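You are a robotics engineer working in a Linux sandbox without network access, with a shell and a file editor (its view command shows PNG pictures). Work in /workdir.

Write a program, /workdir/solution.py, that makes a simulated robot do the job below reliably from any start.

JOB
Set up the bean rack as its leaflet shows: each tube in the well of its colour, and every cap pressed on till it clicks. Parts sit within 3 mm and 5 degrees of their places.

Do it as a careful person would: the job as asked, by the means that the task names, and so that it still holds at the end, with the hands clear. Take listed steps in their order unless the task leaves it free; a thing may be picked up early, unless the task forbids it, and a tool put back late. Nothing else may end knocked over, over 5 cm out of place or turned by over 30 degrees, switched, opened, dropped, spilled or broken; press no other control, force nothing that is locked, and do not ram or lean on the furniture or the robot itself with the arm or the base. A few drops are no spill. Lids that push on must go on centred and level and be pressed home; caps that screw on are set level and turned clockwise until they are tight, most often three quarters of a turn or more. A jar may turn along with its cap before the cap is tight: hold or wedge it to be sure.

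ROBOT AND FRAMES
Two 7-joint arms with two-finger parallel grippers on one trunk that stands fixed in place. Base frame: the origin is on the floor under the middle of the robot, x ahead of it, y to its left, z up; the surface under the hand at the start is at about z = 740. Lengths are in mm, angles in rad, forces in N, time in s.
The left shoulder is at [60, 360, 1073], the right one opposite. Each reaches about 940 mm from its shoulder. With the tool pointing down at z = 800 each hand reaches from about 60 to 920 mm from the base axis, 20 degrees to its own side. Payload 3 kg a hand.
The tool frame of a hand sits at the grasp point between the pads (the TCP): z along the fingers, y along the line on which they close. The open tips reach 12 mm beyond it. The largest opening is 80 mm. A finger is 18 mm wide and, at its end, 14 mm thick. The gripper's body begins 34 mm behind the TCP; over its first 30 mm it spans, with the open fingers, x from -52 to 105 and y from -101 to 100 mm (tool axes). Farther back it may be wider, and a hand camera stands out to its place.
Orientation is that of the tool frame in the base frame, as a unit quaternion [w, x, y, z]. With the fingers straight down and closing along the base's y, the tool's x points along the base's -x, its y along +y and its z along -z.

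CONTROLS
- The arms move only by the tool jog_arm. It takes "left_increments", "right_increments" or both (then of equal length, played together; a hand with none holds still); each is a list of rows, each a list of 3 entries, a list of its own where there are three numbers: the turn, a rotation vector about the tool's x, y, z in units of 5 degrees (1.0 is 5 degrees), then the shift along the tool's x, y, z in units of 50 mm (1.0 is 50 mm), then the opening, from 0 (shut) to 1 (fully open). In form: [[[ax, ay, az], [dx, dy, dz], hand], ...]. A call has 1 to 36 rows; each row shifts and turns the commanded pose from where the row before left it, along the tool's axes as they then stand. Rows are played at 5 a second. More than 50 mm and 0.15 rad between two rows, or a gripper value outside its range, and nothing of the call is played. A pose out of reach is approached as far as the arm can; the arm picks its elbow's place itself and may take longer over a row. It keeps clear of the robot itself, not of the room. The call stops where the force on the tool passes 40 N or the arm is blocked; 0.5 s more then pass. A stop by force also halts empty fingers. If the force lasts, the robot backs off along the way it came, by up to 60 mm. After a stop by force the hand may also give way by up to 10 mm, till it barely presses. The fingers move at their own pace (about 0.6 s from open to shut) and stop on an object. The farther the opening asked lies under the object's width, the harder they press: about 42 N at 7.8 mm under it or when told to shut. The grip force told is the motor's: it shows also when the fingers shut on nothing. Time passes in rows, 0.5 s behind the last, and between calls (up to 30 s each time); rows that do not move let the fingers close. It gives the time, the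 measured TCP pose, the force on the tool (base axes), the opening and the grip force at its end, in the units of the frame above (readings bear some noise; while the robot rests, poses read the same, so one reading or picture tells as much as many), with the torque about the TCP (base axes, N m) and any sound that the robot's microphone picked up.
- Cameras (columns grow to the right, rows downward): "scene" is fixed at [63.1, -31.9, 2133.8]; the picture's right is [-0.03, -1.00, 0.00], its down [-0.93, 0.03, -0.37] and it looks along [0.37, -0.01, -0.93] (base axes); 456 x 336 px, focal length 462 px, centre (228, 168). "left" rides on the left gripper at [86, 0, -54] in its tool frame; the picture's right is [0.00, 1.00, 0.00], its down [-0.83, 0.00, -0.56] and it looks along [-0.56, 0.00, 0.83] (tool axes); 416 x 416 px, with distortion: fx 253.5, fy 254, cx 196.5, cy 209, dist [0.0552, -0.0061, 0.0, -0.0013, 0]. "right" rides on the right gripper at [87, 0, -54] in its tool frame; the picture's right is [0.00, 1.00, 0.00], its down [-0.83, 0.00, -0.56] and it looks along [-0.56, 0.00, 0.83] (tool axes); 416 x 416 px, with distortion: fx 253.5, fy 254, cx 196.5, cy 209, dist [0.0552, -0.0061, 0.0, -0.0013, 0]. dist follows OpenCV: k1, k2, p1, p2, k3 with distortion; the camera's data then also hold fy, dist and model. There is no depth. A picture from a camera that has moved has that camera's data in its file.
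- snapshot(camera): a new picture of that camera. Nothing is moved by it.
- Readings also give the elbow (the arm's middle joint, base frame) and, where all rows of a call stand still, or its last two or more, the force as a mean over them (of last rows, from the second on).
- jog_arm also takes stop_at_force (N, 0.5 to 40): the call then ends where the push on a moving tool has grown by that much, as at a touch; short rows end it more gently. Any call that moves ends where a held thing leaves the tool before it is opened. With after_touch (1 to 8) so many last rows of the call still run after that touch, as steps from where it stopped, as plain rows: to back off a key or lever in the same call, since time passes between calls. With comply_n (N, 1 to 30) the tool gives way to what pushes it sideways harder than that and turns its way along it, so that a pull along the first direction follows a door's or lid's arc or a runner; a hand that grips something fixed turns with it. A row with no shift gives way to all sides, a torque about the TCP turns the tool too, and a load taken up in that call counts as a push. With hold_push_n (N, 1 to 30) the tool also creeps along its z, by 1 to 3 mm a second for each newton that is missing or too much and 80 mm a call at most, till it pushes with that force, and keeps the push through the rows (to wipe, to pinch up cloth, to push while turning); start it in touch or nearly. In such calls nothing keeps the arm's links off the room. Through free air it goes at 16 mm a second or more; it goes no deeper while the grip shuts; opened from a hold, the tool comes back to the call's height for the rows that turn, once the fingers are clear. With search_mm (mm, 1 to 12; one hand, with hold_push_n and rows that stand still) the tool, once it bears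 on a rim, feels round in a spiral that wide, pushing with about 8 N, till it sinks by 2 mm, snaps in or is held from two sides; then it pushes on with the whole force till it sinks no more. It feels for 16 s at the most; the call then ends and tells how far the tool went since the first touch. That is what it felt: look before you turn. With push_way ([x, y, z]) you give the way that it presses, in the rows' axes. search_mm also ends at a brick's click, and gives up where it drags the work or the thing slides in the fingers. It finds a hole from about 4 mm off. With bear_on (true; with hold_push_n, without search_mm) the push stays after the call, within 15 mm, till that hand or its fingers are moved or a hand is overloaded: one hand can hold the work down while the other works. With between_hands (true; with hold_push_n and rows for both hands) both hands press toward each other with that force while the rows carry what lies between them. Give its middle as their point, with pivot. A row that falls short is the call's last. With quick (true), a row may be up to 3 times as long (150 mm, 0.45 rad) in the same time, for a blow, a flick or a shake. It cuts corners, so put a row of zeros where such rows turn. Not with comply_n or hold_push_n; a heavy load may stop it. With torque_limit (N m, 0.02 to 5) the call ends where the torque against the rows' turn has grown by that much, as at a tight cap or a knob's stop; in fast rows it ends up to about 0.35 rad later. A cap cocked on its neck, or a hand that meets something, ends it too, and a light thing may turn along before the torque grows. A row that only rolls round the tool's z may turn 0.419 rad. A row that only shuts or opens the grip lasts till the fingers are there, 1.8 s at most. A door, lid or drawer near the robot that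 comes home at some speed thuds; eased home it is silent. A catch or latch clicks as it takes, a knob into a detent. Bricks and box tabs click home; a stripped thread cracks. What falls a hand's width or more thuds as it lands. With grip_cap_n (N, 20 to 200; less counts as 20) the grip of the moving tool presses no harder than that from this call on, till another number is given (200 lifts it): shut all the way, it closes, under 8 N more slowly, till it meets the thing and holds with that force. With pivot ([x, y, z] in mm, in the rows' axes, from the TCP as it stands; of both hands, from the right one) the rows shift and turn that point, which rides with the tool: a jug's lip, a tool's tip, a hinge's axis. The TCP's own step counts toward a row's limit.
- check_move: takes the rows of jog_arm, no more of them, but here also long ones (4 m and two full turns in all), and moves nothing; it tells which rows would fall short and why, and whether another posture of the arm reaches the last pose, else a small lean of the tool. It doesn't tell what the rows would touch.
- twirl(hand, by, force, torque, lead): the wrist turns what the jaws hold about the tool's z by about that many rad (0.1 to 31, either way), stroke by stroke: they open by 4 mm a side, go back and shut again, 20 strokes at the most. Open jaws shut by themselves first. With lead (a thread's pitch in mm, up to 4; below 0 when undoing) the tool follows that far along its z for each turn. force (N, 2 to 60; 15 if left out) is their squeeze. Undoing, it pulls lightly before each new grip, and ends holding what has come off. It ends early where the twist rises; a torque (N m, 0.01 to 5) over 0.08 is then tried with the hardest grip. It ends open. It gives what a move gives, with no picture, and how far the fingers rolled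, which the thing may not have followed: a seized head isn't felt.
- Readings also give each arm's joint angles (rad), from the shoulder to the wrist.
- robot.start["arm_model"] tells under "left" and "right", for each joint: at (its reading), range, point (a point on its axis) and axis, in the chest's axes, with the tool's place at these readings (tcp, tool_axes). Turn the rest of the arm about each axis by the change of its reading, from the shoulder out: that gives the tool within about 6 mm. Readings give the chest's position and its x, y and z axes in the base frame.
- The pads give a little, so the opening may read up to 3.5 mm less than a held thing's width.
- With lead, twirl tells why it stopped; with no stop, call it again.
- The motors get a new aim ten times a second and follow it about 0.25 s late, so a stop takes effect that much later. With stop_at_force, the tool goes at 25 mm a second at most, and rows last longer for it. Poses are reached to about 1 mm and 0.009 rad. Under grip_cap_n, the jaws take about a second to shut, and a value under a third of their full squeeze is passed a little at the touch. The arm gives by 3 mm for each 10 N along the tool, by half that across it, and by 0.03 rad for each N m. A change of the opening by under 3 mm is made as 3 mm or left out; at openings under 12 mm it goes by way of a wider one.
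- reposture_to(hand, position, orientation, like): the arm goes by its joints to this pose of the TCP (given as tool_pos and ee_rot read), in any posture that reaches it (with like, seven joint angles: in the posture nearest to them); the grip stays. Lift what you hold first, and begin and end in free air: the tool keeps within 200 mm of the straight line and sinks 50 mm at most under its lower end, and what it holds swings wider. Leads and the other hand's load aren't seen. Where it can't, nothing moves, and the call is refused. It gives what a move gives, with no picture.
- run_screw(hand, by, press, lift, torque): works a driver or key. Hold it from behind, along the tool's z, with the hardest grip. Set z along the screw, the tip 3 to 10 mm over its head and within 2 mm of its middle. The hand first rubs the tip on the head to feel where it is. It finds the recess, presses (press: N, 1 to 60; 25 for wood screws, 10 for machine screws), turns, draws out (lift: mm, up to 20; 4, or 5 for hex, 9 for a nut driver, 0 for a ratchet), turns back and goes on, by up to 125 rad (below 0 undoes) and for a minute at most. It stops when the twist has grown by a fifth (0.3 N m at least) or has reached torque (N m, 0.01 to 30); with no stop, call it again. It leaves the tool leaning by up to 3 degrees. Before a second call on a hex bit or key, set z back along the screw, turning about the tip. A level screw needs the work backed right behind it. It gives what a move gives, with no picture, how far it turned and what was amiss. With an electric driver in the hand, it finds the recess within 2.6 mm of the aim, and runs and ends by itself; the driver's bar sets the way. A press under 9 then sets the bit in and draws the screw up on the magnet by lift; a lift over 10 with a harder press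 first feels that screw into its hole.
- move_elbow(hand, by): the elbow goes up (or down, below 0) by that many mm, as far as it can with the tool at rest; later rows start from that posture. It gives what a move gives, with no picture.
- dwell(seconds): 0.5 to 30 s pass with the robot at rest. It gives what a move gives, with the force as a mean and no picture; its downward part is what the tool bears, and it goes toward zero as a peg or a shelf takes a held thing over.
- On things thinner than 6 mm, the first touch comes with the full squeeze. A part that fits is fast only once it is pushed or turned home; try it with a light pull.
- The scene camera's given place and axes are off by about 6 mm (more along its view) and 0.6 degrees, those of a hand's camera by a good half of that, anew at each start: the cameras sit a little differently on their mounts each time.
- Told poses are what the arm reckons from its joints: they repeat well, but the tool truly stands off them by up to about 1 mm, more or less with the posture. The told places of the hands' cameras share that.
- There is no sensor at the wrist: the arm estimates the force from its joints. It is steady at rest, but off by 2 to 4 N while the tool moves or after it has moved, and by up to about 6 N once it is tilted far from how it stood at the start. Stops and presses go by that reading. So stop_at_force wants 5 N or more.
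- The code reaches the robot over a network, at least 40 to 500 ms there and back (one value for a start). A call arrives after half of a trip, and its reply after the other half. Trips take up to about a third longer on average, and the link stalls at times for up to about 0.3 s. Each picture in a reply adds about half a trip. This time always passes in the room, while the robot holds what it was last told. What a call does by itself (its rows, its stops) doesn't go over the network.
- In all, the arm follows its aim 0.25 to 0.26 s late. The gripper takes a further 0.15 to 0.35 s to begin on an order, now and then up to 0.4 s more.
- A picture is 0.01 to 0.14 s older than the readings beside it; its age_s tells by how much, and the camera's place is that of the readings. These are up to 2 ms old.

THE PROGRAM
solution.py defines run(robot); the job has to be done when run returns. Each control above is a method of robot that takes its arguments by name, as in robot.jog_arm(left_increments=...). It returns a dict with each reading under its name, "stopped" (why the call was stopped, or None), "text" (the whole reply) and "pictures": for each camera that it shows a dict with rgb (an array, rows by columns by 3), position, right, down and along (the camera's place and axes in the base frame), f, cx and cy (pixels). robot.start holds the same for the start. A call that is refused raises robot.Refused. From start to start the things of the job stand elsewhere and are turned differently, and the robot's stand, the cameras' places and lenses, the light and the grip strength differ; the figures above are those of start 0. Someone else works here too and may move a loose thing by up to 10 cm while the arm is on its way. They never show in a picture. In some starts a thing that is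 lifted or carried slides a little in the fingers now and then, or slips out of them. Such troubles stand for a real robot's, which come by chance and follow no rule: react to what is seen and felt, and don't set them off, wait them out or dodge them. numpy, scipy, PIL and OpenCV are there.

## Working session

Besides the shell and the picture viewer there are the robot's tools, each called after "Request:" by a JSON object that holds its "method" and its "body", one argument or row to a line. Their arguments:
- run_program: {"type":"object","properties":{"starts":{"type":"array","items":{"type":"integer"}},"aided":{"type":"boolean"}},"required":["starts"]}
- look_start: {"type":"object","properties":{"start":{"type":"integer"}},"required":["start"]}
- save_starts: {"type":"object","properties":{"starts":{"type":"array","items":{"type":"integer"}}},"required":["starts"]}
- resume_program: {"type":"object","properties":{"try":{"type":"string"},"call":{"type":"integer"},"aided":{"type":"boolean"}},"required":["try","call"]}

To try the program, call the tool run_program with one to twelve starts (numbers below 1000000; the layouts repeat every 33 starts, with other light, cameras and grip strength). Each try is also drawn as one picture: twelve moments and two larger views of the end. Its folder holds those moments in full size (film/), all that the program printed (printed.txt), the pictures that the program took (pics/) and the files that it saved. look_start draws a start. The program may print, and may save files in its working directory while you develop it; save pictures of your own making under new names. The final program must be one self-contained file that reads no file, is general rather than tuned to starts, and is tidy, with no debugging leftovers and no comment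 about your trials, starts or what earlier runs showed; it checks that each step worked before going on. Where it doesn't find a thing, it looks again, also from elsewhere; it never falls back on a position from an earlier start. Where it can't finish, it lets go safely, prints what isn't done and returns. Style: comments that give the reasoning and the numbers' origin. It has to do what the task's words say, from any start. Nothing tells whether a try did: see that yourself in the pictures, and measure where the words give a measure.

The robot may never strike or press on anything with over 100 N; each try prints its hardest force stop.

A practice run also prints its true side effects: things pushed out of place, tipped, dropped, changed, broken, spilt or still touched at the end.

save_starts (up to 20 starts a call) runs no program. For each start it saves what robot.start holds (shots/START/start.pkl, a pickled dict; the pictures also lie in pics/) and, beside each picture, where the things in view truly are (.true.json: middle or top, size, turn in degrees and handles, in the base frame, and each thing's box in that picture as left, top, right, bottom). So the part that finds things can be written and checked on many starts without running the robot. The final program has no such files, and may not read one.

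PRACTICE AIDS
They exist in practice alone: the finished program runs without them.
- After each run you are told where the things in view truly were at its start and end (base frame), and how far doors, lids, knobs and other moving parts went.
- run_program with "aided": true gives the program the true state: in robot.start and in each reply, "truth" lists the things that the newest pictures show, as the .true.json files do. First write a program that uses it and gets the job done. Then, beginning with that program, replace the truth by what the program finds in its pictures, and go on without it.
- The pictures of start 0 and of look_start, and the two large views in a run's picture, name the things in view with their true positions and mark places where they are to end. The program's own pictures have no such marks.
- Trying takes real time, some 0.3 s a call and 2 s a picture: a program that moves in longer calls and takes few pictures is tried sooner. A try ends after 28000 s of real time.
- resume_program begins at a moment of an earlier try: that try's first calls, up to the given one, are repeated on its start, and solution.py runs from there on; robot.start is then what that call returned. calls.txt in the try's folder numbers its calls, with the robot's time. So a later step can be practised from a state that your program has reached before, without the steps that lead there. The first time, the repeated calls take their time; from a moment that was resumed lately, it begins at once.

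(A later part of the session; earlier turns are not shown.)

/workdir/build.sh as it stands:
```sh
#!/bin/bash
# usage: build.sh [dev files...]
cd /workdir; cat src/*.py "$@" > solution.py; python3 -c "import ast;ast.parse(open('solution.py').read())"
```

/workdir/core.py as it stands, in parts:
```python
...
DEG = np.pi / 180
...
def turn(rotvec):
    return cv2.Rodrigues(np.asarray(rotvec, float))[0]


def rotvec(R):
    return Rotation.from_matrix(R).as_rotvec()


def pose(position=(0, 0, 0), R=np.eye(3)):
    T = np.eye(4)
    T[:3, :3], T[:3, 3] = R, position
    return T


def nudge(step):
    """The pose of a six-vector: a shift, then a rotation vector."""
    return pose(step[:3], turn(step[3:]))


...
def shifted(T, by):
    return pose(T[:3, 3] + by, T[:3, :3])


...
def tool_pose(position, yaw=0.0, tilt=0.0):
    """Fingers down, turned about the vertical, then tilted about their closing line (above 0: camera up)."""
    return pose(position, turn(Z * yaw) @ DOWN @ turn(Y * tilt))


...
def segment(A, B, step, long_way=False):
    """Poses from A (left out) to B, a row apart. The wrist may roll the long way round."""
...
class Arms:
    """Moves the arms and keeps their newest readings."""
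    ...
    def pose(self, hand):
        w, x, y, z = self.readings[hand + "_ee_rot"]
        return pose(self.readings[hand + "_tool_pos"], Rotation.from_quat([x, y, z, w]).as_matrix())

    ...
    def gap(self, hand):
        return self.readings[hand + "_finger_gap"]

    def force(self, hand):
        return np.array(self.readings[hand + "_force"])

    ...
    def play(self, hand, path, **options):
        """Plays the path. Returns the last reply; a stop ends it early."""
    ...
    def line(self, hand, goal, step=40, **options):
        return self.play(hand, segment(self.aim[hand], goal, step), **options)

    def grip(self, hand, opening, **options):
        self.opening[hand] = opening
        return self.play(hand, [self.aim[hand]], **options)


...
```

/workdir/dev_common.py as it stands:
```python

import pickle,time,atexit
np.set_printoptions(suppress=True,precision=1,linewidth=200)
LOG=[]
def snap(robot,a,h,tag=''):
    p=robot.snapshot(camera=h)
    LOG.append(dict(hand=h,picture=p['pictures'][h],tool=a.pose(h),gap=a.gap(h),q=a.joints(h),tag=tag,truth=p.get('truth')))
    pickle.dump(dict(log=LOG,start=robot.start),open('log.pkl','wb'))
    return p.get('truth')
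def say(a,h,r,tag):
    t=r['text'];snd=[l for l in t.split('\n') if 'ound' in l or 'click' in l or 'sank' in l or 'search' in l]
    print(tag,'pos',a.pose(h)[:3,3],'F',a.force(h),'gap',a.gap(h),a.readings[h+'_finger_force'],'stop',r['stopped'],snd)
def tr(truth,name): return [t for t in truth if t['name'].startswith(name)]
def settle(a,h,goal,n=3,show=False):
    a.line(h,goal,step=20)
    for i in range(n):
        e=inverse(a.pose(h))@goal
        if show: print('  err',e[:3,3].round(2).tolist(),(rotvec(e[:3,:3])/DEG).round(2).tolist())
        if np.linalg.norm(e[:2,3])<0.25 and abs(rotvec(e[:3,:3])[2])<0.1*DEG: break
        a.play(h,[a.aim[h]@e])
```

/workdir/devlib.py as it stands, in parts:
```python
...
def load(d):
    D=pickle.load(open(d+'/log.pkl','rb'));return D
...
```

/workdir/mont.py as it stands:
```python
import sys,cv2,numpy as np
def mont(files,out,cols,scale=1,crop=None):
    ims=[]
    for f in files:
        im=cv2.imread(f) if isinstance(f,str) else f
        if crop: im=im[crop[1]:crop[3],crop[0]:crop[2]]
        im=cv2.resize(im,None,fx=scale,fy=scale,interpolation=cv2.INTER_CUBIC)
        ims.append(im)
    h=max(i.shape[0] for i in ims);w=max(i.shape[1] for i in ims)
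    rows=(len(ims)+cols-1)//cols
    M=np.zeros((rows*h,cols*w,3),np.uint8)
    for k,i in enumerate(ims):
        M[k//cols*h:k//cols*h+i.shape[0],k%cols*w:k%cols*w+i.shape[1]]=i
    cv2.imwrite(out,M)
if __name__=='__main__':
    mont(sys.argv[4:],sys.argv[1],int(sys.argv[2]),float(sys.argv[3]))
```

Request:
{"method": "resume_program", "body": {
  "try": "008_start0",
  "call": 43,
  "aided": true
}}

```text
start 0: the program ran to its end; ended at 113 s after 42 calls; force stops 0; side effects: none; picture: runs/009_start0/film.png
truly, at the start (base frame, mm): bean rack base middle [699.0, 17.0, 788.0], turned -91.0 degrees; oak guide bar middle [565.0, 18.0, 770.0], turned -91.0 degrees; red bean tube middle [550.0, 281.0, 804.0], turned -173.0 degrees; yellow bean tube middle [646.0, 302.0, 803.0], turned 22.0 degrees; green bean tube middle [442.0, 197.0, 755.0], turned -77.0 degrees; blue bean tube middle [720.0, 301.0, 803.0], turned -91.0 degrees; purple bean tube middle [827.0, 181.0, 755.0], turned -90.0 degrees; tube cap middle [818.0, 76.0, 749.0], turned 168.0 degrees; tube cap middle [682.0, -238.0, 765.0], turned 89.0 degrees; tube cap middle [492.0, -90.0, 757.0], turned -121.0 degrees; tube cap middle [675.0, -169.0, 765.0], turned 81.0 degrees; tube cap middle [511.0, -277.0, 757.0], turned 74.0 degrees; rack parts board middle [640.0, 18.0, 752.0], turned -91.0 degrees; red napkin middle [603.0, -479.0, 748.0], its own corners [[572.0, -352.0, 741.0], [641.0, -534.0, 754.0], [619.0, -432.0, 755.0], [730.0, -485.0, 749.0]], 36% lying open; bean rack leaflet middle [916.0, -322.0, 873.0], turned -90.0 degrees
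truly, at the end (base frame, mm): bean rack base middle [374.0, -1.0, 772.0], turned -90.0 degrees; oak guide bar middle [383.0, -1.0, 804.0], turned -91.0 degrees; red bean tube middle [550.0, 281.0, 804.0], turned -173.0 degrees; yellow bean tube middle [646.0, 302.0, 804.0], turned 22.0 degrees; green bean tube middle [442.0, 197.0, 755.0], turned -77.0 degrees; blue bean tube middle [720.0, 301.0, 804.0], turned -91.0 degrees; purple bean tube middle [827.0, 181.0, 755.0], turned -90.0 degrees; tube cap middle [818.0, 76.0, 749.0], turned 168.0 degrees; tube cap middle [682.0, -238.0, 765.0], turned 89.0 degrees; tube cap middle [492.0, -90.0, 757.0], turned -121.0 degrees; tube cap middle [675.0, -169.0, 765.0], turned 81.0 degrees; tube cap middle [511.0, -277.0, 757.0], turned 74.0 degrees; rack parts board middle [640.0, 18.0, 752.0], turned -91.0 degrees; red napkin middle [603.0, -479.0, 748.0], its own corners [[572.0, -352.0, 741.0], [641.0, -534.0, 754.0], [619.0, -432.0, 755.0], [730.0, -485.0, 749.0]], 36% lying open; almond cookie box middle [335.0, -670.0, 759.0], turned -3.0 degrees; shipping label middle [575.0, -725.0, 815.0], turned -90.0 degrees
6 (left hand): the force on the tool changed by as much as was asked; the commanded pose now lies on the row's line, as far along as the tool got []
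   rel [ 2.   1.2 14.5]
down (0, 1) pos [381.   -1.4 799.2] F [ 1.3  0.1 -1.4] gap 45.5 41.5 stop stopped in row 14 (left hand): the force on the tool changed by as much as was asked; the commanded pose now lies on the row's line, as far along as the tool got []
   rel [-0.4  0.6  1.5]
down (2, 0) pos [383.8  -2.2 812.3] F [-1.1 -0.1  1.3] gap 45.5 41.9 stop stopped in row 6 (left hand): the force on the tool changed by as much as was asked; the commanded pose now lies on the row's line, as far along as the tool got []
   rel [ 2.4 -0.2 14.6]
down (0, -2) pos [381.1  -4.7 812.3] F [-1.6  0.7 -0.5] gap 45.5 41.7 stop stopped in row 6 (left hand): the force on the tool changed by as much as was asked; the commanded pose now lies on the row's line, as far along as the tool got []
   rel [-0.3 -2.7 14.6]
down (3, 0) pos [384.5  -2.2 812.2] F [ 0.7  0.9 -3.7] gap 45.5 41.4 stop stopped in row 7 (left hand): the force on the tool changed by as much as was asked; the commanded pose now lies on the row's line, as far along as the tool got []
   rel [ 3.1 -0.2 14.5]
search pos [383.7  -1.8 805.5] F [-0.5  0.1  1. ] gap 45.5 42.0 stop stopped in row 3 (left hand): it sank and bears again, or is held from two sides; the commanded pose is now the measured one ['stopped in row 3 (left hand): it sank and bears again, or is held from two sides; the commanded pose is now the measured one']
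finger_gap: 80.0
right_finger_force: 0.0
right_joint angles: [0.033, -0.457, -0.131, 2.588, -0.068, 1.007, -0.049]
right_elbow: [-6.1, -372.9, 1393.0]
left joints allow a turn about the tool's z of: [6.283, -0.349]
the left tool went since the first touch: [0.3, -1.5, -6.5]
chest position: [-0.0, -0.2, 1073.1]
chest axes: [[1.0, 0.0, 0.0], [0.0, 1.0, 0.0], [0.0, 0.0, 1.0]]
stopped in row 3 (left hand): it sank and bears again, or is held from two sides; the commanded pose is now the measured one
   rel [2.3 0.2 7.8]
[{'name': 'oak guide bar', 'centre': [383.0, -1.0, 804.0], 'size': [286.0, 46.0, 10.0], 'yaw': -91.0, 'tilt': 3, 'foot_top_z': [792.0, 816.0]}]
[{'name': 'bean rack base', 'centre': [374.0, -1.0, 772.0], 'size': [286.0, 80.0, 65.0], 'yaw': -90.0, 'tilt': 0, 'foot_top_z': [740.0, 805.0]}, {'name': 'oak guide bar', 'centre': [383.0, -1.0, 804.0], 'size': [286.0, 46.0, 10.0], 'yaw': -91.0, 'tilt': 4, 'foot_top_z': [791.0, 816.0]}]
```

```bash
cd /workdir && cut -c1-150 runs/009_start0/printed.txt | head -20; cat runs/009_start0/calls.txt | tail -45 | tr '\n' ';'
```

```text
[[ -0.   -1.    0.  381.4]
 [ -1.    0.    0.   -2. ]
 [  0.    0.   -1.  797.7]
 [  0.    0.    0.    1. ]]
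  err [-0.1, 0.25, -0.23] [0.0, 0.32, -0.02]
  err [0.09, -0.05, 0.67] [-0.0, -0.32, -0.02]
down (0, 0) pos [381.4  -1.9 799.1] F [-0.8 -0.2  0.1] gap 45.5 41.8 stop stopped in row 14 (left hand): the force on the tool changed by as much as w
   rel [-0.   0.1  1.4]
down (1, 0) pos [383.4  -0.8 812.2] F [ 2.1 -0.2 -0.6] gap 45.5 42.0 stop stopped in row 6 (left hand): the force on the tool changed by as much as wa
   rel [ 2.   1.2 14.5]
down (0, 1) pos [381.   -1.4 799.2] F [ 1.3  0.1 -1.4] gap 45.5 41.5 stop stopped in row 14 (left hand): the force on the tool changed by as much as w
   rel [-0.4  0.6  1.5]
down (2, 0) pos [383.8  -2.2 812.3] F [-1.1 -0.1  1.3] gap 45.5 41.9 stop stopped in row 6 (left hand): the force on the tool changed by as much as wa
   rel [ 2.4 -0.2 14.6]
down (0, -2) pos [381.1  -4.7 812.3] F [-1.6  0.7 -0.5] gap 45.5 41.7 stop stopped in row 6 (left hand): the force on the tool changed by as much as w
   rel [-0.3 -2.7 14.6]
down (3, 0) pos [384.5  -2.2 812.2] F [ 0.7  0.9 -3.7] gap 45.5 41.4 stop stopped in row 7 (left hand): the force on the tool changed by as much as wa
   rel [ 3.1 -0.2 14.5]
search pos [383.7  -1.8 805.5] F [-0.5  0.1  1. ] gap 45.5 42.0 stop stopped in row 3 (left hand): it sank and bears again, or is held from two sides;
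finger_gap: 80.0
41 62.8 s snapshot;42 65.1 s jog_arm;43 65.2 s snapshot;44 66.1 s jog_arm;45 66.9 s jog_arm;46 70.5 s jog_arm;47 70.6 s snapshot;48 72.0 s jog_arm;49 72.8 s jog_arm;50 73.7 s jog_arm;51 74.5 s jog_arm;52 75.3 s jog_arm;53 77.2 s jog_arm;54 78.2 s jog_arm;55 79.0 s jog_arm;56 79.8 s jog_arm;57 80.6 s jog_arm;58 81.4 s jog_arm;59 85.0 s jog_arm;60 86.4 s jog_arm;61 87.2 s jog_arm;62 88.0 s jog_arm;63 89.8 s jog_arm;64 90.8 s jog_arm;65 91.7 s jog_arm;66 92.5 s jog_arm;67 93.3 s jog_arm;68 94.1 s jog_arm;69 95.9 s jog_arm;70 96.9 s jog_arm;71 97.7 s jog_arm;72 98.5 s jog_arm;73 99.3 s jog_arm;74 100.1 s jog_arm;75 102.1 s jog_arm;76 103.1 s jog_arm;77 103.9 s jog_arm;78 104.7 s jog_arm;79 105.5 s jog_arm;80 106.3 s jog_arm;81 110.2 s jog_arm;82 110.3 s snapshot;83 111.6 s jog_arm;84 112.8 s jog_arm;85 112.9 s snapshot;
```

```bash
cd /workdir && cat > dev_e3.py <<'EOF'
def run(robot):
    a=Arms(robot);h='left';rng=np.random.default_rng(int(abs(a.pose(h)[0,3])*10))
    a.line('right',tool_pose((450,-400,1050)))
    def err(g):
        T=a.pose(h);return np.r_[T[:3,3]-g[:3,3],rotvec(T[:3,:3]@g[:3,:3].T)/DEG]
    R={}
    for k in range(5):
        g=tool_pose((rng.uniform(340,440),rng.uniform(-100,100),900),rng.choice([90,-90,0])*DEG)
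        for mode in ('direct','dwell','down','down2','dither','redo','slowdither'):
            if mode=='direct': a.line(h,shifted(g,rng.normal(size=3)*30+Z*50));a.line(h,shifted(g,Z*20));e=err(shifted(g,Z*20))
            if mode=='dwell': a.readings.update(robot.dwell(seconds=2));e=err(shifted(g,Z*20))
            if mode=='down': a.line(h,shifted(g,Z*10),step=2);e=err(shifted(g,Z*10))
            if mode=='down2': a.line(h,g,step=2);e=err(g);e2=e
            if mode=='redo':
                g2=pose(g[:3,3]-e2[:3],turn(-e2[3:]*DEG)@g[:3,:3])
                a.line(h,shifted(g,rng.normal(size=3)*30+Z*50));a.line(h,shifted(g2,Z*20));a.line(h,g2,step=2);e=err(g)
            if mode in('dither','slowdither'):
                a.line(h,shifted(g,rng.normal(size=3)*30+Z*50))
                d=np.r_[3,3,2,np.array([1,1,1.2])*DEG]
                p=segment(a.aim[h],g,40)
                for i,s in enumerate((1,-.8,.6,-.45,.3,-.2,.12,-.06,0)):
                    p+=[g@nudge(d*s)]*(1 if mode=='dither' else 2)
                a.play(h,p);e=err(g)
            R.setdefault(mode,[]).append(e)
    pickle.dump(R,open('R.pkl','wb'))
EOF
./build.sh dev_common.py dev_e3.py
```

```text
(no output)
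```

Request:
{"method": "run_program", "body": {
  "starts": [0,1,2],
  "aided": true
}}

```text
start 0: the program crashed; ended at 112 s after 54 calls; force stops 0; side effects: none; picture: runs/010_start0/film.png
truly, at the start (base frame, mm): bean rack base middle [699.0, 17.0, 788.0], turned -91.0 degrees; oak guide bar middle [565.0, 18.0, 770.0], turned -91.0 degrees; red bean tube middle [550.0, 281.0, 804.0], turned -173.0 degrees; yellow bean tube middle [646.0, 302.0, 803.0], turned 22.0 degrees; green bean tube middle [442.0, 197.0, 755.0], turned -77.0 degrees; blue bean tube middle [720.0, 301.0, 803.0], turned -91.0 degrees; purple bean tube middle [827.0, 181.0, 755.0], turned -90.0 degrees; tube cap middle [818.0, 76.0, 749.0], turned 168.0 degrees; tube cap middle [682.0, -238.0, 765.0], turned 89.0 degrees; tube cap middle [492.0, -90.0, 757.0], turned -121.0 degrees; tube cap middle [675.0, -169.0, 765.0], turned 81.0 degrees; tube cap middle [511.0, -277.0, 757.0], turned 74.0 degrees; rack parts board middle [640.0, 18.0, 752.0], turned -91.0 degrees; red napkin middle [603.0, -479.0, 748.0], its own corners [[572.0, -352.0, 741.0], [641.0, -534.0, 754.0], [619.0, -432.0, 755.0], [730.0, -485.0, 749.0]], 36% lying open; bean rack leaflet middle [916.0, -322.0, 873.0], turned -90.0 degrees
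truly, at the end (base frame, mm): bean rack base middle [699.0, 17.0, 788.0], turned -91.0 degrees; oak guide bar middle [565.0, 18.0, 770.0], turned -91.0 degrees; red bean tube middle [550.0, 281.0, 804.0], turned -173.0 degrees; yellow bean tube middle [646.0, 302.0, 803.0], turned 22.0 degrees; green bean tube middle [442.0, 197.0, 755.0], turned -77.0 degrees; blue bean tube middle [720.0, 301.0, 803.0], turned -91.0 degrees; purple bean tube middle [827.0, 181.0, 755.0], turned -90.0 degrees; tube cap middle [818.0, 76.0, 749.0], turned 168.0 degrees; tube cap middle [682.0, -238.0, 765.0], turned 89.0 degrees; tube cap middle [492.0, -90.0, 757.0], turned -121.0 degrees; tube cap middle [675.0, -169.0, 765.0], turned 81.0 degrees; tube cap middle [511.0, -277.0, 757.0], turned 74.0 degrees; red napkin middle [603.0, -479.0, 748.0], its own corners [[572.0, -352.0, 741.0], [641.0, -534.0, 754.0], [619.0, -432.0, 755.0], [730.0, -485.0, 749.0]], 36% lying open; rack parts board middle [640.0, 18.0, 752.0], turned -91.0 degrees; almond cookie box middle [335.0, -670.0, 759.0], turned -3.0 degrees; shipping label middle [575.0, -725.0, 815.0], turned -90.0 degrees
Traceback (most recent call last):
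  File "solution.py", line 714, in run
    if mode=='down': a.line(h,shifted(g,Z*10),step=2);e=err(shifted(g,Z*10))
                     ~~~~~~^^^^^^^^^^^^^^^^^^^^^^^^^^
  File "solution.py", line 241, in line
    return self.play(hand, segment(self.aim[hand], goal, step), **options)
           ~~~~~~~~~^^^^^^^^^^^^^^^^^^^^^^^^^^^^^^^^^^^^^^^^^^^^^^^^^^^^^^
  File "solution.py", line 229, in play
    reply = self.robot.jog_arm(**{hand + "_increments": self.rows(hand, part)}, **options)
Refused: row 1 steps farther than a row can; nothing moved

start 1: the program ran to its end; ended at 124 s after 61 calls; force stops 0; side effects: none; picture: runs/010_start1/film.png
truly, at the start (base frame, mm): bean rack base middle [699.0, 9.0, 788.0], turned 115.0 degrees; oak guide bar middle [565.0, 0.0, 770.0], turned -90.0 degrees; red bean tube middle [479.0, 132.0, 788.0], turned -117.0 degrees; yellow bean tube middle [750.0, 194.0, 803.0], turned 38.0 degrees; green bean tube middle [522.0, 219.0, 804.0], turned 42.0 degrees; blue bean tube middle [755.0, 279.0, 803.0], turned 107.0 degrees; purple bean tube middle [441.0, -36.0, 755.0], turned -56.0 degrees; tube cap middle [698.0, -184.0, 765.0], turned -46.0 degrees; tube cap middle [685.0, -255.0, 765.0], turned 90.0 degrees; tube cap middle [497.0, -197.0, 758.0], turned -82.0 degrees; tube cap middle [603.0, -277.0, 765.0], turned -104.0 degrees; tube cap middle [543.0, -263.0, 765.0], turned -172.0 degrees; rack parts board middle [640.0, 0.0, 752.0], turned -90.0 degrees; red napkin middle [603.0, -479.0, 748.0], its own corners [[572.0, -352.0, 741.0], [641.0, -534.0, 754.0], [619.0, -432.0, 755.0], [730.0, -485.0, 749.0]], 36% lying open
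truly, at the end (base frame, mm): bean rack base middle [699.0, 9.0, 788.0], turned 115.0 degrees; oak guide bar middle [565.0, 0.0, 770.0], turned -90.0 degrees; yellow bean tube middle [750.0, 194.0, 803.0], turned 38.0 degrees; green bean tube middle [522.0, 219.0, 804.0], turned 42.0 degrees; blue bean tube middle [755.0, 279.0, 803.0], turned 107.0 degrees; tube cap middle [698.0, -184.0, 765.0], turned -46.0 degrees; tube cap middle [685.0, -255.0, 765.0], turned 90.0 degrees; tube cap middle [497.0, -197.0, 758.0], turned -82.0 degrees; tube cap middle [603.0, -277.0, 765.0], turned -104.0 degrees; tube cap middle [543.0, -263.0, 765.0], turned -172.0 degrees; rack parts board middle [640.0, 0.0, 752.0], turned -90.0 degrees; red napkin middle [603.0, -479.0, 748.0], its own corners [[572.0, -352.0, 741.0], [641.0, -534.0, 754.0], [619.0, -432.0, 755.0], [730.0, -485.0, 749.0]], 36% lying open; almond cookie box middle [335.0, -670.0, 759.0], turned -3.0 degrees; shipping label middle [575.0, -725.0, 815.0], turned -90.0 degrees; sugar cube box middle [458.0, -720.0, 755.0], turned -87.0 degrees

start 2: the program ran to its end; ended at 130 s after 61 calls; force stops 0; side effects: none; picture: runs/010_start2/film.png
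truly, at the start (base frame, mm): bean rack base middle [752.0, 4.0, 787.0], turned 177.0 degrees; oak guide bar middle [565.0, 0.0, 770.0], turned -90.0 degrees; red bean tube middle [465.0, 199.0, 788.0], turned -147.0 degrees; yellow bean tube middle [827.0, 82.0, 755.0], turned -98.0 degrees; green bean tube middle [489.0, 257.0, 788.0], turned 125.0 degrees; blue bean tube middle [751.0, 250.0, 803.0], turned -151.0 degrees; purple bean tube middle [698.0, 122.0, 803.0], turned 18.0 degrees; tube cap middle [664.0, -279.0, 765.0], turned 111.0 degrees; tube cap middle [532.0, -266.0, 765.0], turned 78.0 degrees; tube cap middle [497.0, -23.0, 758.0], turned 82.0 degrees; tube cap middle [586.0, -186.0, 765.0], turned 77.0 degrees; tube cap middle [660.0, -81.0, 765.0], turned -105.0 degrees; rack parts board middle [640.0, 0.0, 752.0], turned -90.0 degrees; bean rack leaflet middle [892.0, -293.0, 873.0], turned -89.0 degrees; red napkin middle [603.0, -479.0, 748.0], its own corners [[572.0, -352.0, 741.0], [641.0, -534.0, 754.0], [619.0, -432.0, 755.0], [730.0, -485.0, 749.0]], 36% lying open
truly, at the end (base frame, mm): bean rack base middle [752.0, 4.0, 787.0], turned 177.0 degrees; oak guide bar middle [565.0, 0.0, 770.0], turned -90.0 degrees; red bean tube middle [465.0, 199.0, 788.0], turned -147.0 degrees; yellow bean tube middle [827.0, 82.0, 755.0], turned -98.0 degrees; green bean tube middle [489.0, 257.0, 788.0], turned 125.0 degrees; blue bean tube middle [751.0, 250.0, 803.0], turned -151.0 degrees; purple bean tube middle [698.0, 122.0, 803.0], turned 18.0 degrees; tube cap middle [664.0, -279.0, 765.0], turned 111.0 degrees; tube cap middle [532.0, -266.0, 765.0], turned 78.0 degrees; tube cap middle [497.0, -23.0, 758.0], turned 82.0 degrees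; tube cap middle [586.0, -186.0, 765.0], turned 77.0 degrees; tube cap middle [660.0, -81.0, 765.0], turned -105.0 degrees; rack parts board middle [640.0, 0.0, 752.0], turned -90.0 degrees; red napkin middle [603.0, -479.0, 748.0], its own corners [[572.0, -352.0, 741.0], [641.0, -534.0, 754.0], [619.0, -432.0, 755.0], [730.0, -485.0, 749.0]], 36% lying open; almond cookie box middle [335.0, -670.0, 759.0], turned -3.0 degrees; shipping label middle [575.0, -725.0, 815.0], turned -90.0 degrees
```

```bash
cd /workdir && python3 -c "
import pickle,glob,numpy as np
np.set_printoptions(suppress=True,precision=2,linewidth=200)
Rs=[pickle.load(open(f,'rb')) for f in sorted(glob.glob('runs/010_*/R.pkl'))]
for m in Rs[0]:
    E=np.concatenate([R[m] for R in Rs]);print(m,'mean',E.mean(0),'rms',np.sqrt((E**2).mean(0)),'max',np.abs(E).max(0))
for k in range(3):
  for m in Rs[0]: print(m,Rs[0][m][k])
"
```

```text
direct mean [-0.61  0.41 -0.08  0.01 -0.02 -0.03] rms [0.77 0.64 0.42 0.14 0.18 0.12] max [1.82 1.36 0.8  0.24 0.24 0.23]
dwell mean [-0.67  0.44  0.    0.01 -0.02 -0.04] rms [0.8  0.64 0.39 0.13 0.13 0.12] max [1.52 1.26 0.7  0.24 0.24 0.23]
down mean [-0.54  0.33  0.06 -0.   -0.01 -0.04] rms [0.62 0.51 0.43 0.14 0.14 0.12] max [1.08 0.86 0.7  0.32 0.24 0.23]
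down2 mean [-0.55  0.27  0.07  0.01 -0.02 -0.04] rms [0.61 0.53 0.4  0.13 0.13 0.11] max [0.96 1.06 0.7  0.24 0.24 0.23]
dither mean [-0.62  0.42 -0.03 -0.01 -0.01 -0.01] rms [0.85 0.74 0.64 0.13 0.12 0.11] max [1.62 1.86 1.1  0.23 0.23 0.23]
redo mean [-0.    0.15 -0.05 -0.06  0.01  0.01] rms [0.57 0.38 0.47 0.17 0.13 0.11] max [1.27 0.75 0.7  0.34 0.23 0.23]
slowdither mean [-0.42  0.58  0.2   0.01  0.04 -0.09] rms [0.9  0.74 0.62 0.14 0.15 0.14] max [1.58 1.46 1.1  0.23 0.24 0.23]
direct [-0.47 -0.34 -0.1   0.16  0.    0.08]
dwell [-0.77 -0.14 -0.1   0.08 -0.08  0.08]
down [-0.67 -0.14 -0.3   0.08 -0.08  0.08]
down2 [-0.37  0.06 -0.2   0.08 -0.08 -0.  ]
dither [ 0.03  0.56 -0.5   0.    0.   -0.  ]
redo [-0.07  0.36  0.4   0.    0.   -0.08]
slowdither [ 0.53  0.16  0.2   0.16 -0.16  0.16]
direct [-0.27  0.69 -0.2   0.23 -0.11 -0.23]
dwell [-0.27  0.69 -0.2   0.23 -0.11 -0.23]
down [-0.07  0.39 -0.5   0.23 -0.11 -0.23]
down2 [-0.27  0.39  0.1   0.23 -0.11 -0.23]
dither [-0.07  0.29 -0.7   0.11  0.   -0.23]
redo [ 0.23  0.49 -0.2  -0.34  0.    0.23]
slowdither [ 0.23  0.59  0.1  -0.11  0.23 -0.11]
direct [-0.58  0.5  -0.1   0.    0.    0.  ]
dwell [-0.48  0.7   0.2   0.    0.11  0.  ]
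down [-0.38  0.7  -0.1   0.    0.11  0.  ]
down2 [-0.38  0.6  -0.2   0.    0.11  0.  ]
dither [-0.38  0.5  -0.1  -0.11 -0.23  0.  ]
redo [ 0.12 -0.2  -0.4  -0.11 -0.23  0.  ]
slowdither [-0.58  0.7  -0.2   0.23  0.11 -0.23]
```

```bash
cd /workdir && tail -8 runs/010_start0/calls.txt; cat runs/008_start0/pics/053_left.json | head -c 1500; cat > dev_e3.py <<'EOF'
def run(robot):
    a=Arms(robot);h='left';rng=np.random.default_rng(int(abs(a.pose(h)[0,3])*10))
    a.line('right',tool_pose((450,-400,1050)))
    def err(g):
        T=a.pose(h);return np.r_[T[:3,3]-g[:3,3],rotvec(T[:3,:3]@g[:3,:3].T)/DEG]
    R={}
    for k in range(4):
        g=tool_pose((rng.uniform(340,440),rng.uniform(-100,100),900),rng.choice([-80,-90,0,20])*DEG)
        for mode in ('still','step3','bob'):
            a.line(h,shifted(g,rng.normal(size=3)*30+Z*50));a.line(h,shifted(g,Z*20));a.line(h,shifted(g,Z*15),step=2)
            E=[err(g)];c=np.zeros(3);z=15
            for i in range(4):
                c[:2]-=E[-1][:2]
                if mode=='step3': z-=3
                p=[shifted(g,c+Z*z)]*2
                if mode=='bob': p=[shifted(g,c+Z*(z+6)),shifted(g,c+Z*(z+3))]+p
                a.play(h,p);E.append(err(g))
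            a.line(h,shifted(g,c+Z*(z-12)),step=1.5);E.append(err(g))
            R.setdefault(mode,[]).append(E)
    pickle.dump(R,open('R.pkl','wb'))
EOF
./build.sh dev_common.py dev_e3.py
```

```text
46 90.4 s jog_arm
47 93.0 s jog_arm
48 93.8 s jog_arm
49 98.2 s jog_arm
50 100.3 s jog_arm
51 101.1 s jog_arm
52 103.8 s dwell
53 111.6 s jog_arm
{"position": [380.1, -87.7, 872.7], "right": [-1.0, -0.0018, 0.0007], "down": [-0.0011, 0.8252, 0.5648], "along": [-0.0016, 0.5648, -0.8252], "f": 253.5, "cx": 196.5, "cy": 209.0, "fy": 254.0, "dist": [0.0552, -0.0061, 0.0, -0.0013, 0], "model": "radial", "age_s": 0.049}
```

Request:
{"method": "run_program", "body": {
  "starts": [1,2],
  "aided": true
}}

```text
start 1: the program ran to its end; ended at 129 s after 97 calls; force stops 0; side effects: none; picture: runs/011_start1/film.png
truly, at the start (base frame, mm): bean rack base middle [699.0, 9.0, 788.0], turned 115.0 degrees; oak guide bar middle [565.0, 0.0, 770.0], turned -90.0 degrees; red bean tube middle [479.0, 132.0, 788.0], turned -117.0 degrees; yellow bean tube middle [750.0, 194.0, 803.0], turned 38.0 degrees; green bean tube middle [522.0, 219.0, 804.0], turned 42.0 degrees; blue bean tube middle [755.0, 279.0, 803.0], turned 107.0 degrees; purple bean tube middle [441.0, -36.0, 755.0], turned -56.0 degrees; tube cap middle [698.0, -184.0, 765.0], turned -46.0 degrees; tube cap middle [685.0, -255.0, 765.0], turned 90.0 degrees; tube cap middle [497.0, -197.0, 758.0], turned -82.0 degrees; tube cap middle [603.0, -277.0, 765.0], turned -104.0 degrees; tube cap middle [543.0, -263.0, 765.0], turned -172.0 degrees; rack parts board middle [640.0, 0.0, 752.0], turned -90.0 degrees; red napkin middle [603.0, -479.0, 748.0], its own corners [[572.0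, -352.0, 741.0], [641.0, -534.0, 754.0], [619.0, -432.0, 755.0], [730.0, -485.0, 749.0]], 36% lying open
truly, at the end (base frame, mm): bean rack base middle [699.0, 9.0, 788.0], turned 115.0 degrees; oak guide bar middle [565.0, 0.0, 770.0], turned -90.0 degrees; yellow bean tube middle [750.0, 194.0, 803.0], turned 38.0 degrees; green bean tube middle [522.0, 219.0, 804.0], turned 42.0 degrees; blue bean tube middle [755.0, 279.0, 803.0], turned 107.0 degrees; tube cap middle [698.0, -184.0, 765.0], turned -46.0 degrees; tube cap middle [685.0, -255.0, 765.0], turned 90.0 degrees; tube cap middle [497.0, -197.0, 758.0], turned -82.0 degrees; tube cap middle [603.0, -277.0, 765.0], turned -104.0 degrees; tube cap middle [543.0, -263.0, 765.0], turned -172.0 degrees; rack parts board middle [640.0, 0.0, 752.0], turned -90.0 degrees; red napkin middle [603.0, -479.0, 748.0], its own corners [[572.0, -352.0, 741.0], [641.0, -534.0, 754.0], [619.0, -432.0, 755.0], [730.0, -485.0, 749.0]], 36% lying open; almond cookie box middle [335.0, -670.0, 759.0], turned -3.0 degrees; shipping label middle [575.0, -725.0, 815.0], turned -90.0 degrees; sugar cube box middle [458.0, -720.0, 755.0], turned -87.0 degrees

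start 2: the program ran to its end; ended at 132 s after 97 calls; force stops 0; side effects: none; picture: runs/011_start2/film.png
truly, at the start (base frame, mm): bean rack base middle [752.0, 4.0, 787.0], turned 177.0 degrees; oak guide bar middle [565.0, 0.0, 770.0], turned -90.0 degrees; red bean tube middle [465.0, 199.0, 788.0], turned -147.0 degrees; yellow bean tube middle [827.0, 82.0, 755.0], turned -98.0 degrees; green bean tube middle [489.0, 257.0, 788.0], turned 125.0 degrees; blue bean tube middle [751.0, 250.0, 803.0], turned -151.0 degrees; purple bean tube middle [698.0, 122.0, 803.0], turned 18.0 degrees; tube cap middle [664.0, -279.0, 765.0], turned 111.0 degrees; tube cap middle [532.0, -266.0, 765.0], turned 78.0 degrees; tube cap middle [497.0, -23.0, 758.0], turned 82.0 degrees; tube cap middle [586.0, -186.0, 765.0], turned 77.0 degrees; tube cap middle [660.0, -81.0, 765.0], turned -105.0 degrees; rack parts board middle [640.0, 0.0, 752.0], turned -90.0 degrees; bean rack leaflet middle [892.0, -293.0, 873.0], turned -89.0 degrees; red napkin middle [603.0, -479.0, 748.0], its own corners [[572.0, -352.0, 741.0], [641.0, -534.0, 754.0], [619.0, -432.0, 755.0], [730.0, -485.0, 749.0]], 36% lying open
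truly, at the end (base frame, mm): bean rack base middle [752.0, 4.0, 787.0], turned 177.0 degrees; oak guide bar middle [565.0, 0.0, 770.0], turned -90.0 degrees; red bean tube middle [465.0, 199.0, 788.0], turned -147.0 degrees; yellow bean tube middle [827.0, 82.0, 755.0], turned -98.0 degrees; green bean tube middle [489.0, 257.0, 788.0], turned 125.0 degrees; blue bean tube middle [751.0, 250.0, 803.0], turned -151.0 degrees; purple bean tube middle [698.0, 122.0, 803.0], turned 18.0 degrees; tube cap middle [664.0, -279.0, 765.0], turned 111.0 degrees; tube cap middle [532.0, -266.0, 765.0], turned 78.0 degrees; tube cap middle [497.0, -23.0, 758.0], turned 82.0 degrees; tube cap middle [586.0, -186.0, 765.0], turned 77.0 degrees; tube cap middle [660.0, -81.0, 765.0], turned -105.0 degrees; rack parts board middle [640.0, 0.0, 752.0], turned -90.0 degrees; red napkin middle [603.0, -479.0, 748.0], its own corners [[572.0, -352.0, 741.0], [641.0, -534.0, 754.0], [619.0, -432.0, 755.0], [730.0, -485.0, 749.0]], 36% lying open; almond cookie box middle [335.0, -670.0, 759.0], turned -3.0 degrees; shipping label middle [575.0, -725.0, 815.0], turned -90.0 degrees
```

```bash
cd /workdir && python3 -c "
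import pickle,glob,numpy as np
np.set_printoptions(suppress=True,precision=2,linewidth=200)
Rs=[pickle.load(open(f,'rb')) for f in sorted(glob.glob('runs/011_*/R.pkl'))]
for m in Rs[0]:
    E=np.concatenate([R[m] for R in Rs]);print(m);print(np.linalg.norm(E[...,:2],axis=2))
"
```

```text
still
[[0.69 0.55 0.84 0.47 0.47 0.18]
 [0.29 0.47 0.92 0.8  0.48 0.37]
 [0.89 0.63 0.78 0.51 0.6  0.22]
 [0.57 0.58 0.53 0.63 0.55 0.77]
 [0.2  0.2  0.2  0.2  0.2  0.73]
 [0.45 0.45 0.89 0.54 0.45 0.51]
 [1.01 0.29 0.29 0.29 0.29 0.58]
 [0.65 1.   0.55 0.55 0.99 0.86]]
step3
[[0.4  0.53 0.85 0.47 0.49 0.47]
 [0.69 0.26 0.11 0.83 0.24 0.49]
 [0.66 0.78 0.93 0.52 0.74 0.42]
 [0.15 0.54 0.19 0.37 0.37 0.12]
 [0.71 0.53 0.81 0.78 0.32 0.47]
 [0.12 0.35 0.12 0.22 0.69 0.56]
 [0.44 0.24 0.43 0.93 0.52 0.72]
 [0.41 0.6  0.72 0.45 0.48 0.32]]
bob
[[0.6  0.31 0.07 0.2  0.23 0.05]
 [0.66 0.55 0.63 0.53 0.45 0.27]
 [0.77 0.76 0.64 0.56 0.44 0.42]
 [0.41 0.27 0.68 0.1  0.14 0.52]
 [0.37 0.14 0.12 0.98 0.43 0.45]
 [0.61 0.74 0.34 0.22 0.2  0.52]
 [0.08 0.41 0.17 0.27 0.34 0.46]
 [0.64 0.6  0.54 0.6  0.24 0.52]]
```

```bash
cd /workdir && cat > dev_e4.py <<'EOF'
def say(a,h,r,tag):
    extra={k:v for k,v in r.items() if not any(k.startswith(p) for p in ('left_','right_','chest','text','truth','pictures','clock','stopped','left j','right j'))}
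    print(tag,'pos',a.pose(h)[:3,3],'F',a.force(h),'gap',a.gap(h),a.readings[h+'_finger_force'],'stop',(r['stopped'] or '')[:70],extra)
def run(robot):
    a=Arms(robot);h='left'
    a.grip(h,66);a.line(h,shifted(a.aim[h],Z*150));snap(robot,a,h)
    for name,p,well,offs in (('red',(550,281),99.3,((0,0),)),('yellow',(646,302),49.3,((0,2),(2,0),(0,1),(0,0)))):
        a.grip(h,50)
        a.line(h,tool_pose((*p,960),0));a.line(h,tool_pose((*p,900),0));snap(robot,a,h)
        a.line(h,tool_pose((p[0],p[1]+2,835),0),step=15)
        r=a.grip(h,0);say(a,h,r,'grip')
        r=a.line(h,shifted(a.aim[h],Z*125),step=25);say(a,h,r,'lift');print(tr(snap(robot,a,h),name))
        a.line(h,tool_pose((380.3,well,960),90*DEG))
        for off in offs:
            g=tool_pose((380.3+off[0],well+off[1],890),90*DEG)
            a.line(h,g,step=15);print(tr(snap(robot,a,h),name),a.pose(h)[:3,3])
            r=a.line(h,shifted(g,-Z*64),step=3,stop_at_force=8);say(a,h,r,'insert %s'%(off,))
        print(tr(snap(robot,a,h),name))
        a.grip(h,50);a.line(h,shifted(a.aim[h],Z*120));print(tr(snap(robot,a,h),name))
    a.line(h,tool_pose((400,400,1000)))
    h='right';a.grip(h,56)
    p=(675,-169)
    a.line(h,tool_pose((*p,960),0));a.line(h,tool_pose((*p,850),0));snap(robot,a,h)
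    a.line(h,tool_pose((*p,770),0),step=15)
    r=a.grip(h,0);say(a,h,r,'grip');snap(robot,a,h)
    r=a.line(h,shifted(a.aim[h],Z*160),step=25);say(a,h,r,'lift');print(tr(snap(robot,a,h),'tube cap'))
    a.line(h,tool_pose((380.3,99.3,930),-90*DEG));snap(robot,a,h)
    a.line(h,tool_pose((380.3,99.3,868),-90*DEG),step=10);print([t for t in snap(robot,a,h) if t['centre'][2]>790])
EOF
./build.sh dev_common.py dev_e4.py
```

```text
(no output)
```

Request:
{"method": "resume_program", "body": {
  "try": "009_start0",
  "call": 47,
  "aided": true
}}

```text
start 0: the program ran to its end; ended at 148 s after 58 calls; force stops 0; side effects: br cap3 is still touched; picture: runs/012_start0/film.png
truly, at the start (base frame, mm): bean rack base middle [699.0, 17.0, 788.0], turned -91.0 degrees; oak guide bar middle [565.0, 18.0, 770.0], turned -91.0 degrees; red bean tube middle [550.0, 281.0, 804.0], turned -173.0 degrees; yellow bean tube middle [646.0, 302.0, 803.0], turned 22.0 degrees; green bean tube middle [442.0, 197.0, 755.0], turned -77.0 degrees; blue bean tube middle [720.0, 301.0, 803.0], turned -91.0 degrees; purple bean tube middle [827.0, 181.0, 755.0], turned -90.0 degrees; tube cap middle [818.0, 76.0, 749.0], turned 168.0 degrees; tube cap middle [682.0, -238.0, 765.0], turned 89.0 degrees; tube cap middle [492.0, -90.0, 757.0], turned -121.0 degrees; tube cap middle [675.0, -169.0, 765.0], turned 81.0 degrees; tube cap middle [511.0, -277.0, 757.0], turned 74.0 degrees; rack parts board middle [640.0, 18.0, 752.0], turned -91.0 degrees; red napkin middle [603.0, -479.0, 748.0], its own corners [[572.0, -352.0, 741.0], [641.0, -534.0, 754.0], [619.0, -432.0, 755.0], [730.0, -485.0, 749.0]], 36% lying open; bean rack leaflet middle [916.0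, -322.0, 873.0], turned -90.0 degrees
truly, at the end (base frame, mm): bean rack base middle [374.0, -1.0, 772.0], turned -90.0 degrees; oak guide bar middle [380.0, 0.0, 797.0], turned -90.0 degrees; red bean tube middle [380.0, 99.0, 800.0], turned -82.0 degrees; yellow bean tube middle [381.0, 49.0, 800.0], turned 112.0 degrees; green bean tube middle [442.0, 197.0, 755.0], turned -77.0 degrees; blue bean tube middle [720.0, 301.0, 804.0], turned -91.0 degrees; purple bean tube middle [827.0, 181.0, 755.0], turned -90.0 degrees; tube cap middle [818.0, 76.0, 749.0], turned 168.0 degrees; tube cap middle [682.0, -238.0, 765.0], turned 89.0 degrees; tube cap middle [492.0, -90.0, 757.0], turned -121.0 degrees; tube cap middle [381.0, 99.0, 862.0], turned -9.0 degrees; tube cap middle [511.0, -277.0, 757.0], turned 74.0 degrees; rack parts board middle [640.0, 18.0, 752.0], turned -91.0 degrees
e tool changed by as much {}
[{'name': 'yellow bean tube', 'centre': [380.0, 52.0, 857.0], 'size': [30.0, 30.0, 95.0], 'yaw': 112.0, 'tilt': 1, 'foot_top_z': [810.0, 905.0]}] [379.6  50.9 889.4]
insert (0, 1) pos [380.4  50.9 881.3] F [ 1.4  0.2 -0.9] gap 29.9 41.9 stop stopped in row 6 (left hand): the force on the tool changed by as much {}
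[{'name': 'yellow bean tube', 'centre': [380.0, 50.0, 858.0], 'size': [30.0, 30.0, 95.0], 'yaw': 112.0, 'tilt': 1, 'foot_top_z': [810.0, 906.0]}] [379.8  49.2 889.7]
insert (0, 0) pos [380.3  48.6 831.2] F [0.3 1.4 0.8] gap 29.9 42.6 stop stopped in row 22 (left hand): the force on the tool changed by as muc {}
[{'name': 'yellow bean tube', 'centre': [380.0, 50.0, 800.0], 'size': [30.0, 30.0, 95.0], 'yaw': 112.0, 'tilt': 1, 'foot_top_z': [752.0, 848.0]}]
[{'name': 'yellow bean tube', 'centre': [381.0, 49.0, 800.0], 'size': [30.0, 30.0, 95.0], 'yaw': 112.0, 'tilt': 0, 'foot_top_z': [752.0, 847.0]}]
grip pos [ 675.  -168.9  770.8] F [0.2 1.4 2.6] gap 34.8 42.0 stop  {}
lift pos [ 674.9 -169.1  930.3] F [ 2.1 -0.4 -0.5] gap 34.8 41.9 stop  {}
[{'name': 'tube cap', 'centre': [818.0, 76.0, 749.0], 'size': [36.0, 36.0, 18.0], 'yaw': 168.0, 'tilt': 180, 'foot_top_z': [740.0, 758.0]}, {'name': 'tube cap', 'centre': [682.0, -238.0, 765.0], 'size': [36.0, 36.0, 18.0], 'yaw': 89.0, 'tilt': 0, 'foot_top_z': [756.0, 774.0]}, {'name': 'tube cap', 'centre': [492.0, -90.0, 757.0], 'size': [36.0, 36.0, 18.0], 'yaw': -121.0, 'tilt': 31, 'foot_top_z': [736.0, 777.0]}, {'name': 'tube cap', 'centre': [675.0, -169.0, 925.0], 'size': [36.0, 36.0, 18.0], 'yaw': 81.0, 'tilt': 0, 'foot_top_z': [916.0, 934.0]}, {'name': 'tube cap', 'centre': [511.0, -277.0, 757.0], 'size': [36.0, 36.0, 18.0], 'yaw': 74.0, 'tilt': 34, 'foot_top_z': [738.0, 777.0]}]
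[{'name': 'oak guide bar', 'centre': [380.0, 0.0, 797.0], 'size': [286.0, 46.0, 10.0], 'yaw': -90.0, 'tilt': 0, 'foot_top_z': [792.0, 802.0]}, {'name': 'red bean tube', 'centre': [380.0, 99.0, 800.0], 'size': [30.0, 30.0, 95.0], 'yaw': -82.0, 'tilt': 0, 'foot_top_z': [752.0, 847.0]}, {'name': 'yellow bean tube', 'centre': [381.0, 49.0, 800.0], 'size': [30.0, 30.0, 95.0], 'yaw': 112.0, 'tilt': 0, 'foot_top_z': [752.0, 847.0]}, {'name': 'blue bean tube', 'centre': [720.0, 301.0, 804.0], 'size': [30.0, 30.0, 95.0], 'yaw': -91.0, 'tilt': 0, 'foot_top_z': [756.0, 851.0]}, {'name': 'tube cap', 'centre': [381.0, 99.0, 862.0], 'size': [36.0, 36.0, 18.0], 'yaw': -9.0, 'tilt': 0, 'foot_top_z': [853.0, 871.0]}]
```

```bash
cd /workdir && cut -c1-330 runs/012_start0/printed.txt; tail -2 runs/012_start0/calls.txt; python3 mont.py v/a.png 5 0.75 $(ls runs/012_start0/pics/*{left,right}.png | sort| tail -20)
```

```text
grip pos [549.7 282.4 834.8] F [ 0.  -1.1 -0.6] gap 29.6 42.0 stop  {}
lift pos [549.5 283.  959.7] F [ 0.9 -0.7 -2.3] gap 29.6 42.4 stop  {}
[{'name': 'red bean tube', 'centre': [550.0, 282.0, 929.0], 'size': [30.0, 30.0, 95.0], 'yaw': -172.0, 'tilt': 0, 'foot_top_z': [881.0, 976.0]}, {'name': 'red napkin', 'centre': [603.0, -479.0, 748.0], 'corners': [[501.0, -380.0, 754.0], [550.0, -596.0, 772.0], [766.0, -496.0, 746.0], [748.0, -415.0, 753.0]], 'top_z': 783.0, 'ow
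[{'name': 'red bean tube', 'centre': [379.0, 99.0, 859.0], 'size': [30.0, 30.0, 95.0], 'yaw': -82.0, 'tilt': 1, 'foot_top_z': [811.0, 907.0]}, {'name': 'red napkin', 'centre': [603.0, -479.0, 748.0], 'corners': [[501.0, -380.0, 754.0], [550.0, -596.0, 772.0], [766.0, -496.0, 746.0], [748.0, -415.0, 753.0]], 'top_z': 783.0, 'own_
insert (0, 0) pos [380.1  98.6 830.8] F [-1.  -0.1  0.3] gap 29.6 41.7 stop stopped in row 22 (left hand): the force on the tool changed by as muc {}
[{'name': 'red bean tube', 'centre': [380.0, 99.0, 800.0], 'size': [30.0, 30.0, 95.0], 'yaw': -82.0, 'tilt': 0, 'foot_top_z': [752.0, 847.0]}, {'name': 'red napkin', 'centre': [603.0, -479.0, 748.0], 'corners': [[501.0, -380.0, 754.0], [550.0, -596.0, 772.0], [766.0, -496.0, 746.0], [748.0, -415.0, 753.0]], 'top_z': 783.0, 'own_
[{'name': 'red bean tube', 'centre': [380.0, 99.0, 800.0], 'size': [30.0, 30.0, 95.0], 'yaw': -82.0, 'tilt': 0, 'foot_top_z': [752.0, 847.0]}, {'name': 'red napkin', 'centre': [603.0, -479.0, 748.0], 'corners': [[501.0, -380.0, 754.0], [550.0, -596.0, 772.0], [766.0, -496.0, 746.0], [748.0, -415.0, 753.0]], 'top_z': 783.0, 'own_
grip pos [645.3 304.9 835.2] F [ 2.4 -0.2 -0.6] gap 29.9 41.8 stop  {}
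lift pos [644.6 305.4 960.3] F [-0.5 -1.8 -2. ] gap 29.9 42.3 stop  {}
[{'name': 'yellow bean tube', 'centre': [646.0, 304.0, 929.0], 'size': [30.0, 30.0, 95.0], 'yaw': 22.0, 'tilt': 1, 'foot_top_z': [881.0, 977.0]}]
[{'name': 'yellow bean tube', 'centre': [381.0, 53.0, 858.0], 'size': [30.0, 30.0, 95.0], 'yaw': 112.0, 'tilt': 1, 'foot_top_z': [810.0, 906.0]}] [380.3  51.5 889.5]
insert (0, 2) pos [380.5  51.8 881.2] F [ 0.9 -0.3  0. ] gap 29.9 42.0 stop stopped in row 5 (left hand): the force on the tool changed by as much {}
[{'name': 'yellow bean tube', 'centre': [382.0, 50.0, 858.0], 'size': [30.0, 30.0, 95.0], 'yaw': 112.0, 'tilt': 1, 'foot_top_z': [810.0, 906.0]}] [382.1  49.1 889.7]
insert (2, 0) pos [382.3  48.6 880.1] F [0.7 0.7 1. ] gap 29.9 42.1 stop stopped in row 6 (left hand): the force on the tool changed by as much {}
[{'name': 'yellow bean tube', 'centre': [380.0, 52.0, 857.0], 'size': [30.0, 30.0, 95.0], 'yaw': 112.0, 'tilt': 1, 'foot_top_z': [810.0, 905.0]}] [379.6  50.9 889.4]
insert (0, 1) pos [380.4  50.9 881.3] F [ 1.4  0.2 -0.9] gap 29.9 41.9 stop stopped in row 6 (left hand): the force on the tool changed by as much {}
[{'name': 'yellow bean tube', 'centre': [380.0, 50.0, 858.0], 'size': [30.0, 30.0, 95.0], 'yaw': 112.0, 'tilt': 1, 'foot_top_z': [810.0, 906.0]}] [379.8  49.2 889.7]
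insert (0, 0) pos [380.3  48.6 831.2] F [0.3 1.4 0.8] gap 29.9 42.6 stop stopped in row 22 (left hand): the force on the tool changed by as muc {}
[{'name': 'yellow bean tube', 'centre': [380.0, 50.0, 800.0], 'size': [30.0, 30.0, 95.0], 'yaw': 112.0, 'tilt': 1, 'foot_top_z': [752.0, 848.0]}]
[{'name': 'yellow bean tube', 'centre': [381.0, 49.0, 800.0], 'size': [30.0, 30.0, 95.0], 'yaw': 112.0, 'tilt': 0, 'foot_top_z': [752.0, 847.0]}]
grip pos [ 675.  -168.9  770.8] F [0.2 1.4 2.6] gap 34.8 42.0 stop  {}
lift pos [ 674.9 -169.1  930.3] F [ 2.1 -0.4 -0.5] gap 34.8 41.9 stop  {}
[{'name': 'tube cap', 'centre': [818.0, 76.0, 749.0], 'size': [36.0, 36.0, 18.0], 'yaw': 168.0, 'tilt': 180, 'foot_top_z': [740.0, 758.0]}, {'name': 'tube cap', 'centre': [682.0, -238.0, 765.0], 'size': [36.0, 36.0, 18.0], 'yaw': 89.0, 'tilt': 0, 'foot_top_z': [756.0, 774.0]}, {'name': 'tube cap', 'centre': [492.0, -90.0, 757.0]
[{'name': 'oak guide bar', 'centre': [380.0, 0.0, 797.0], 'size': [286.0, 46.0, 10.0], 'yaw': -90.0, 'tilt': 0, 'foot_top_z': [792.0, 802.0]}, {'name': 'red bean tube', 'centre': [380.0, 99.0, 800.0], 'size': [30.0, 30.0, 95.0], 'yaw': -82.0, 'tilt': 0, 'foot_top_z': [752.0, 847.0]}, {'name': 'yellow bean tube', 'centre': [381.0
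104 147.5 s jog_arm
105 147.6 s snapshot
```

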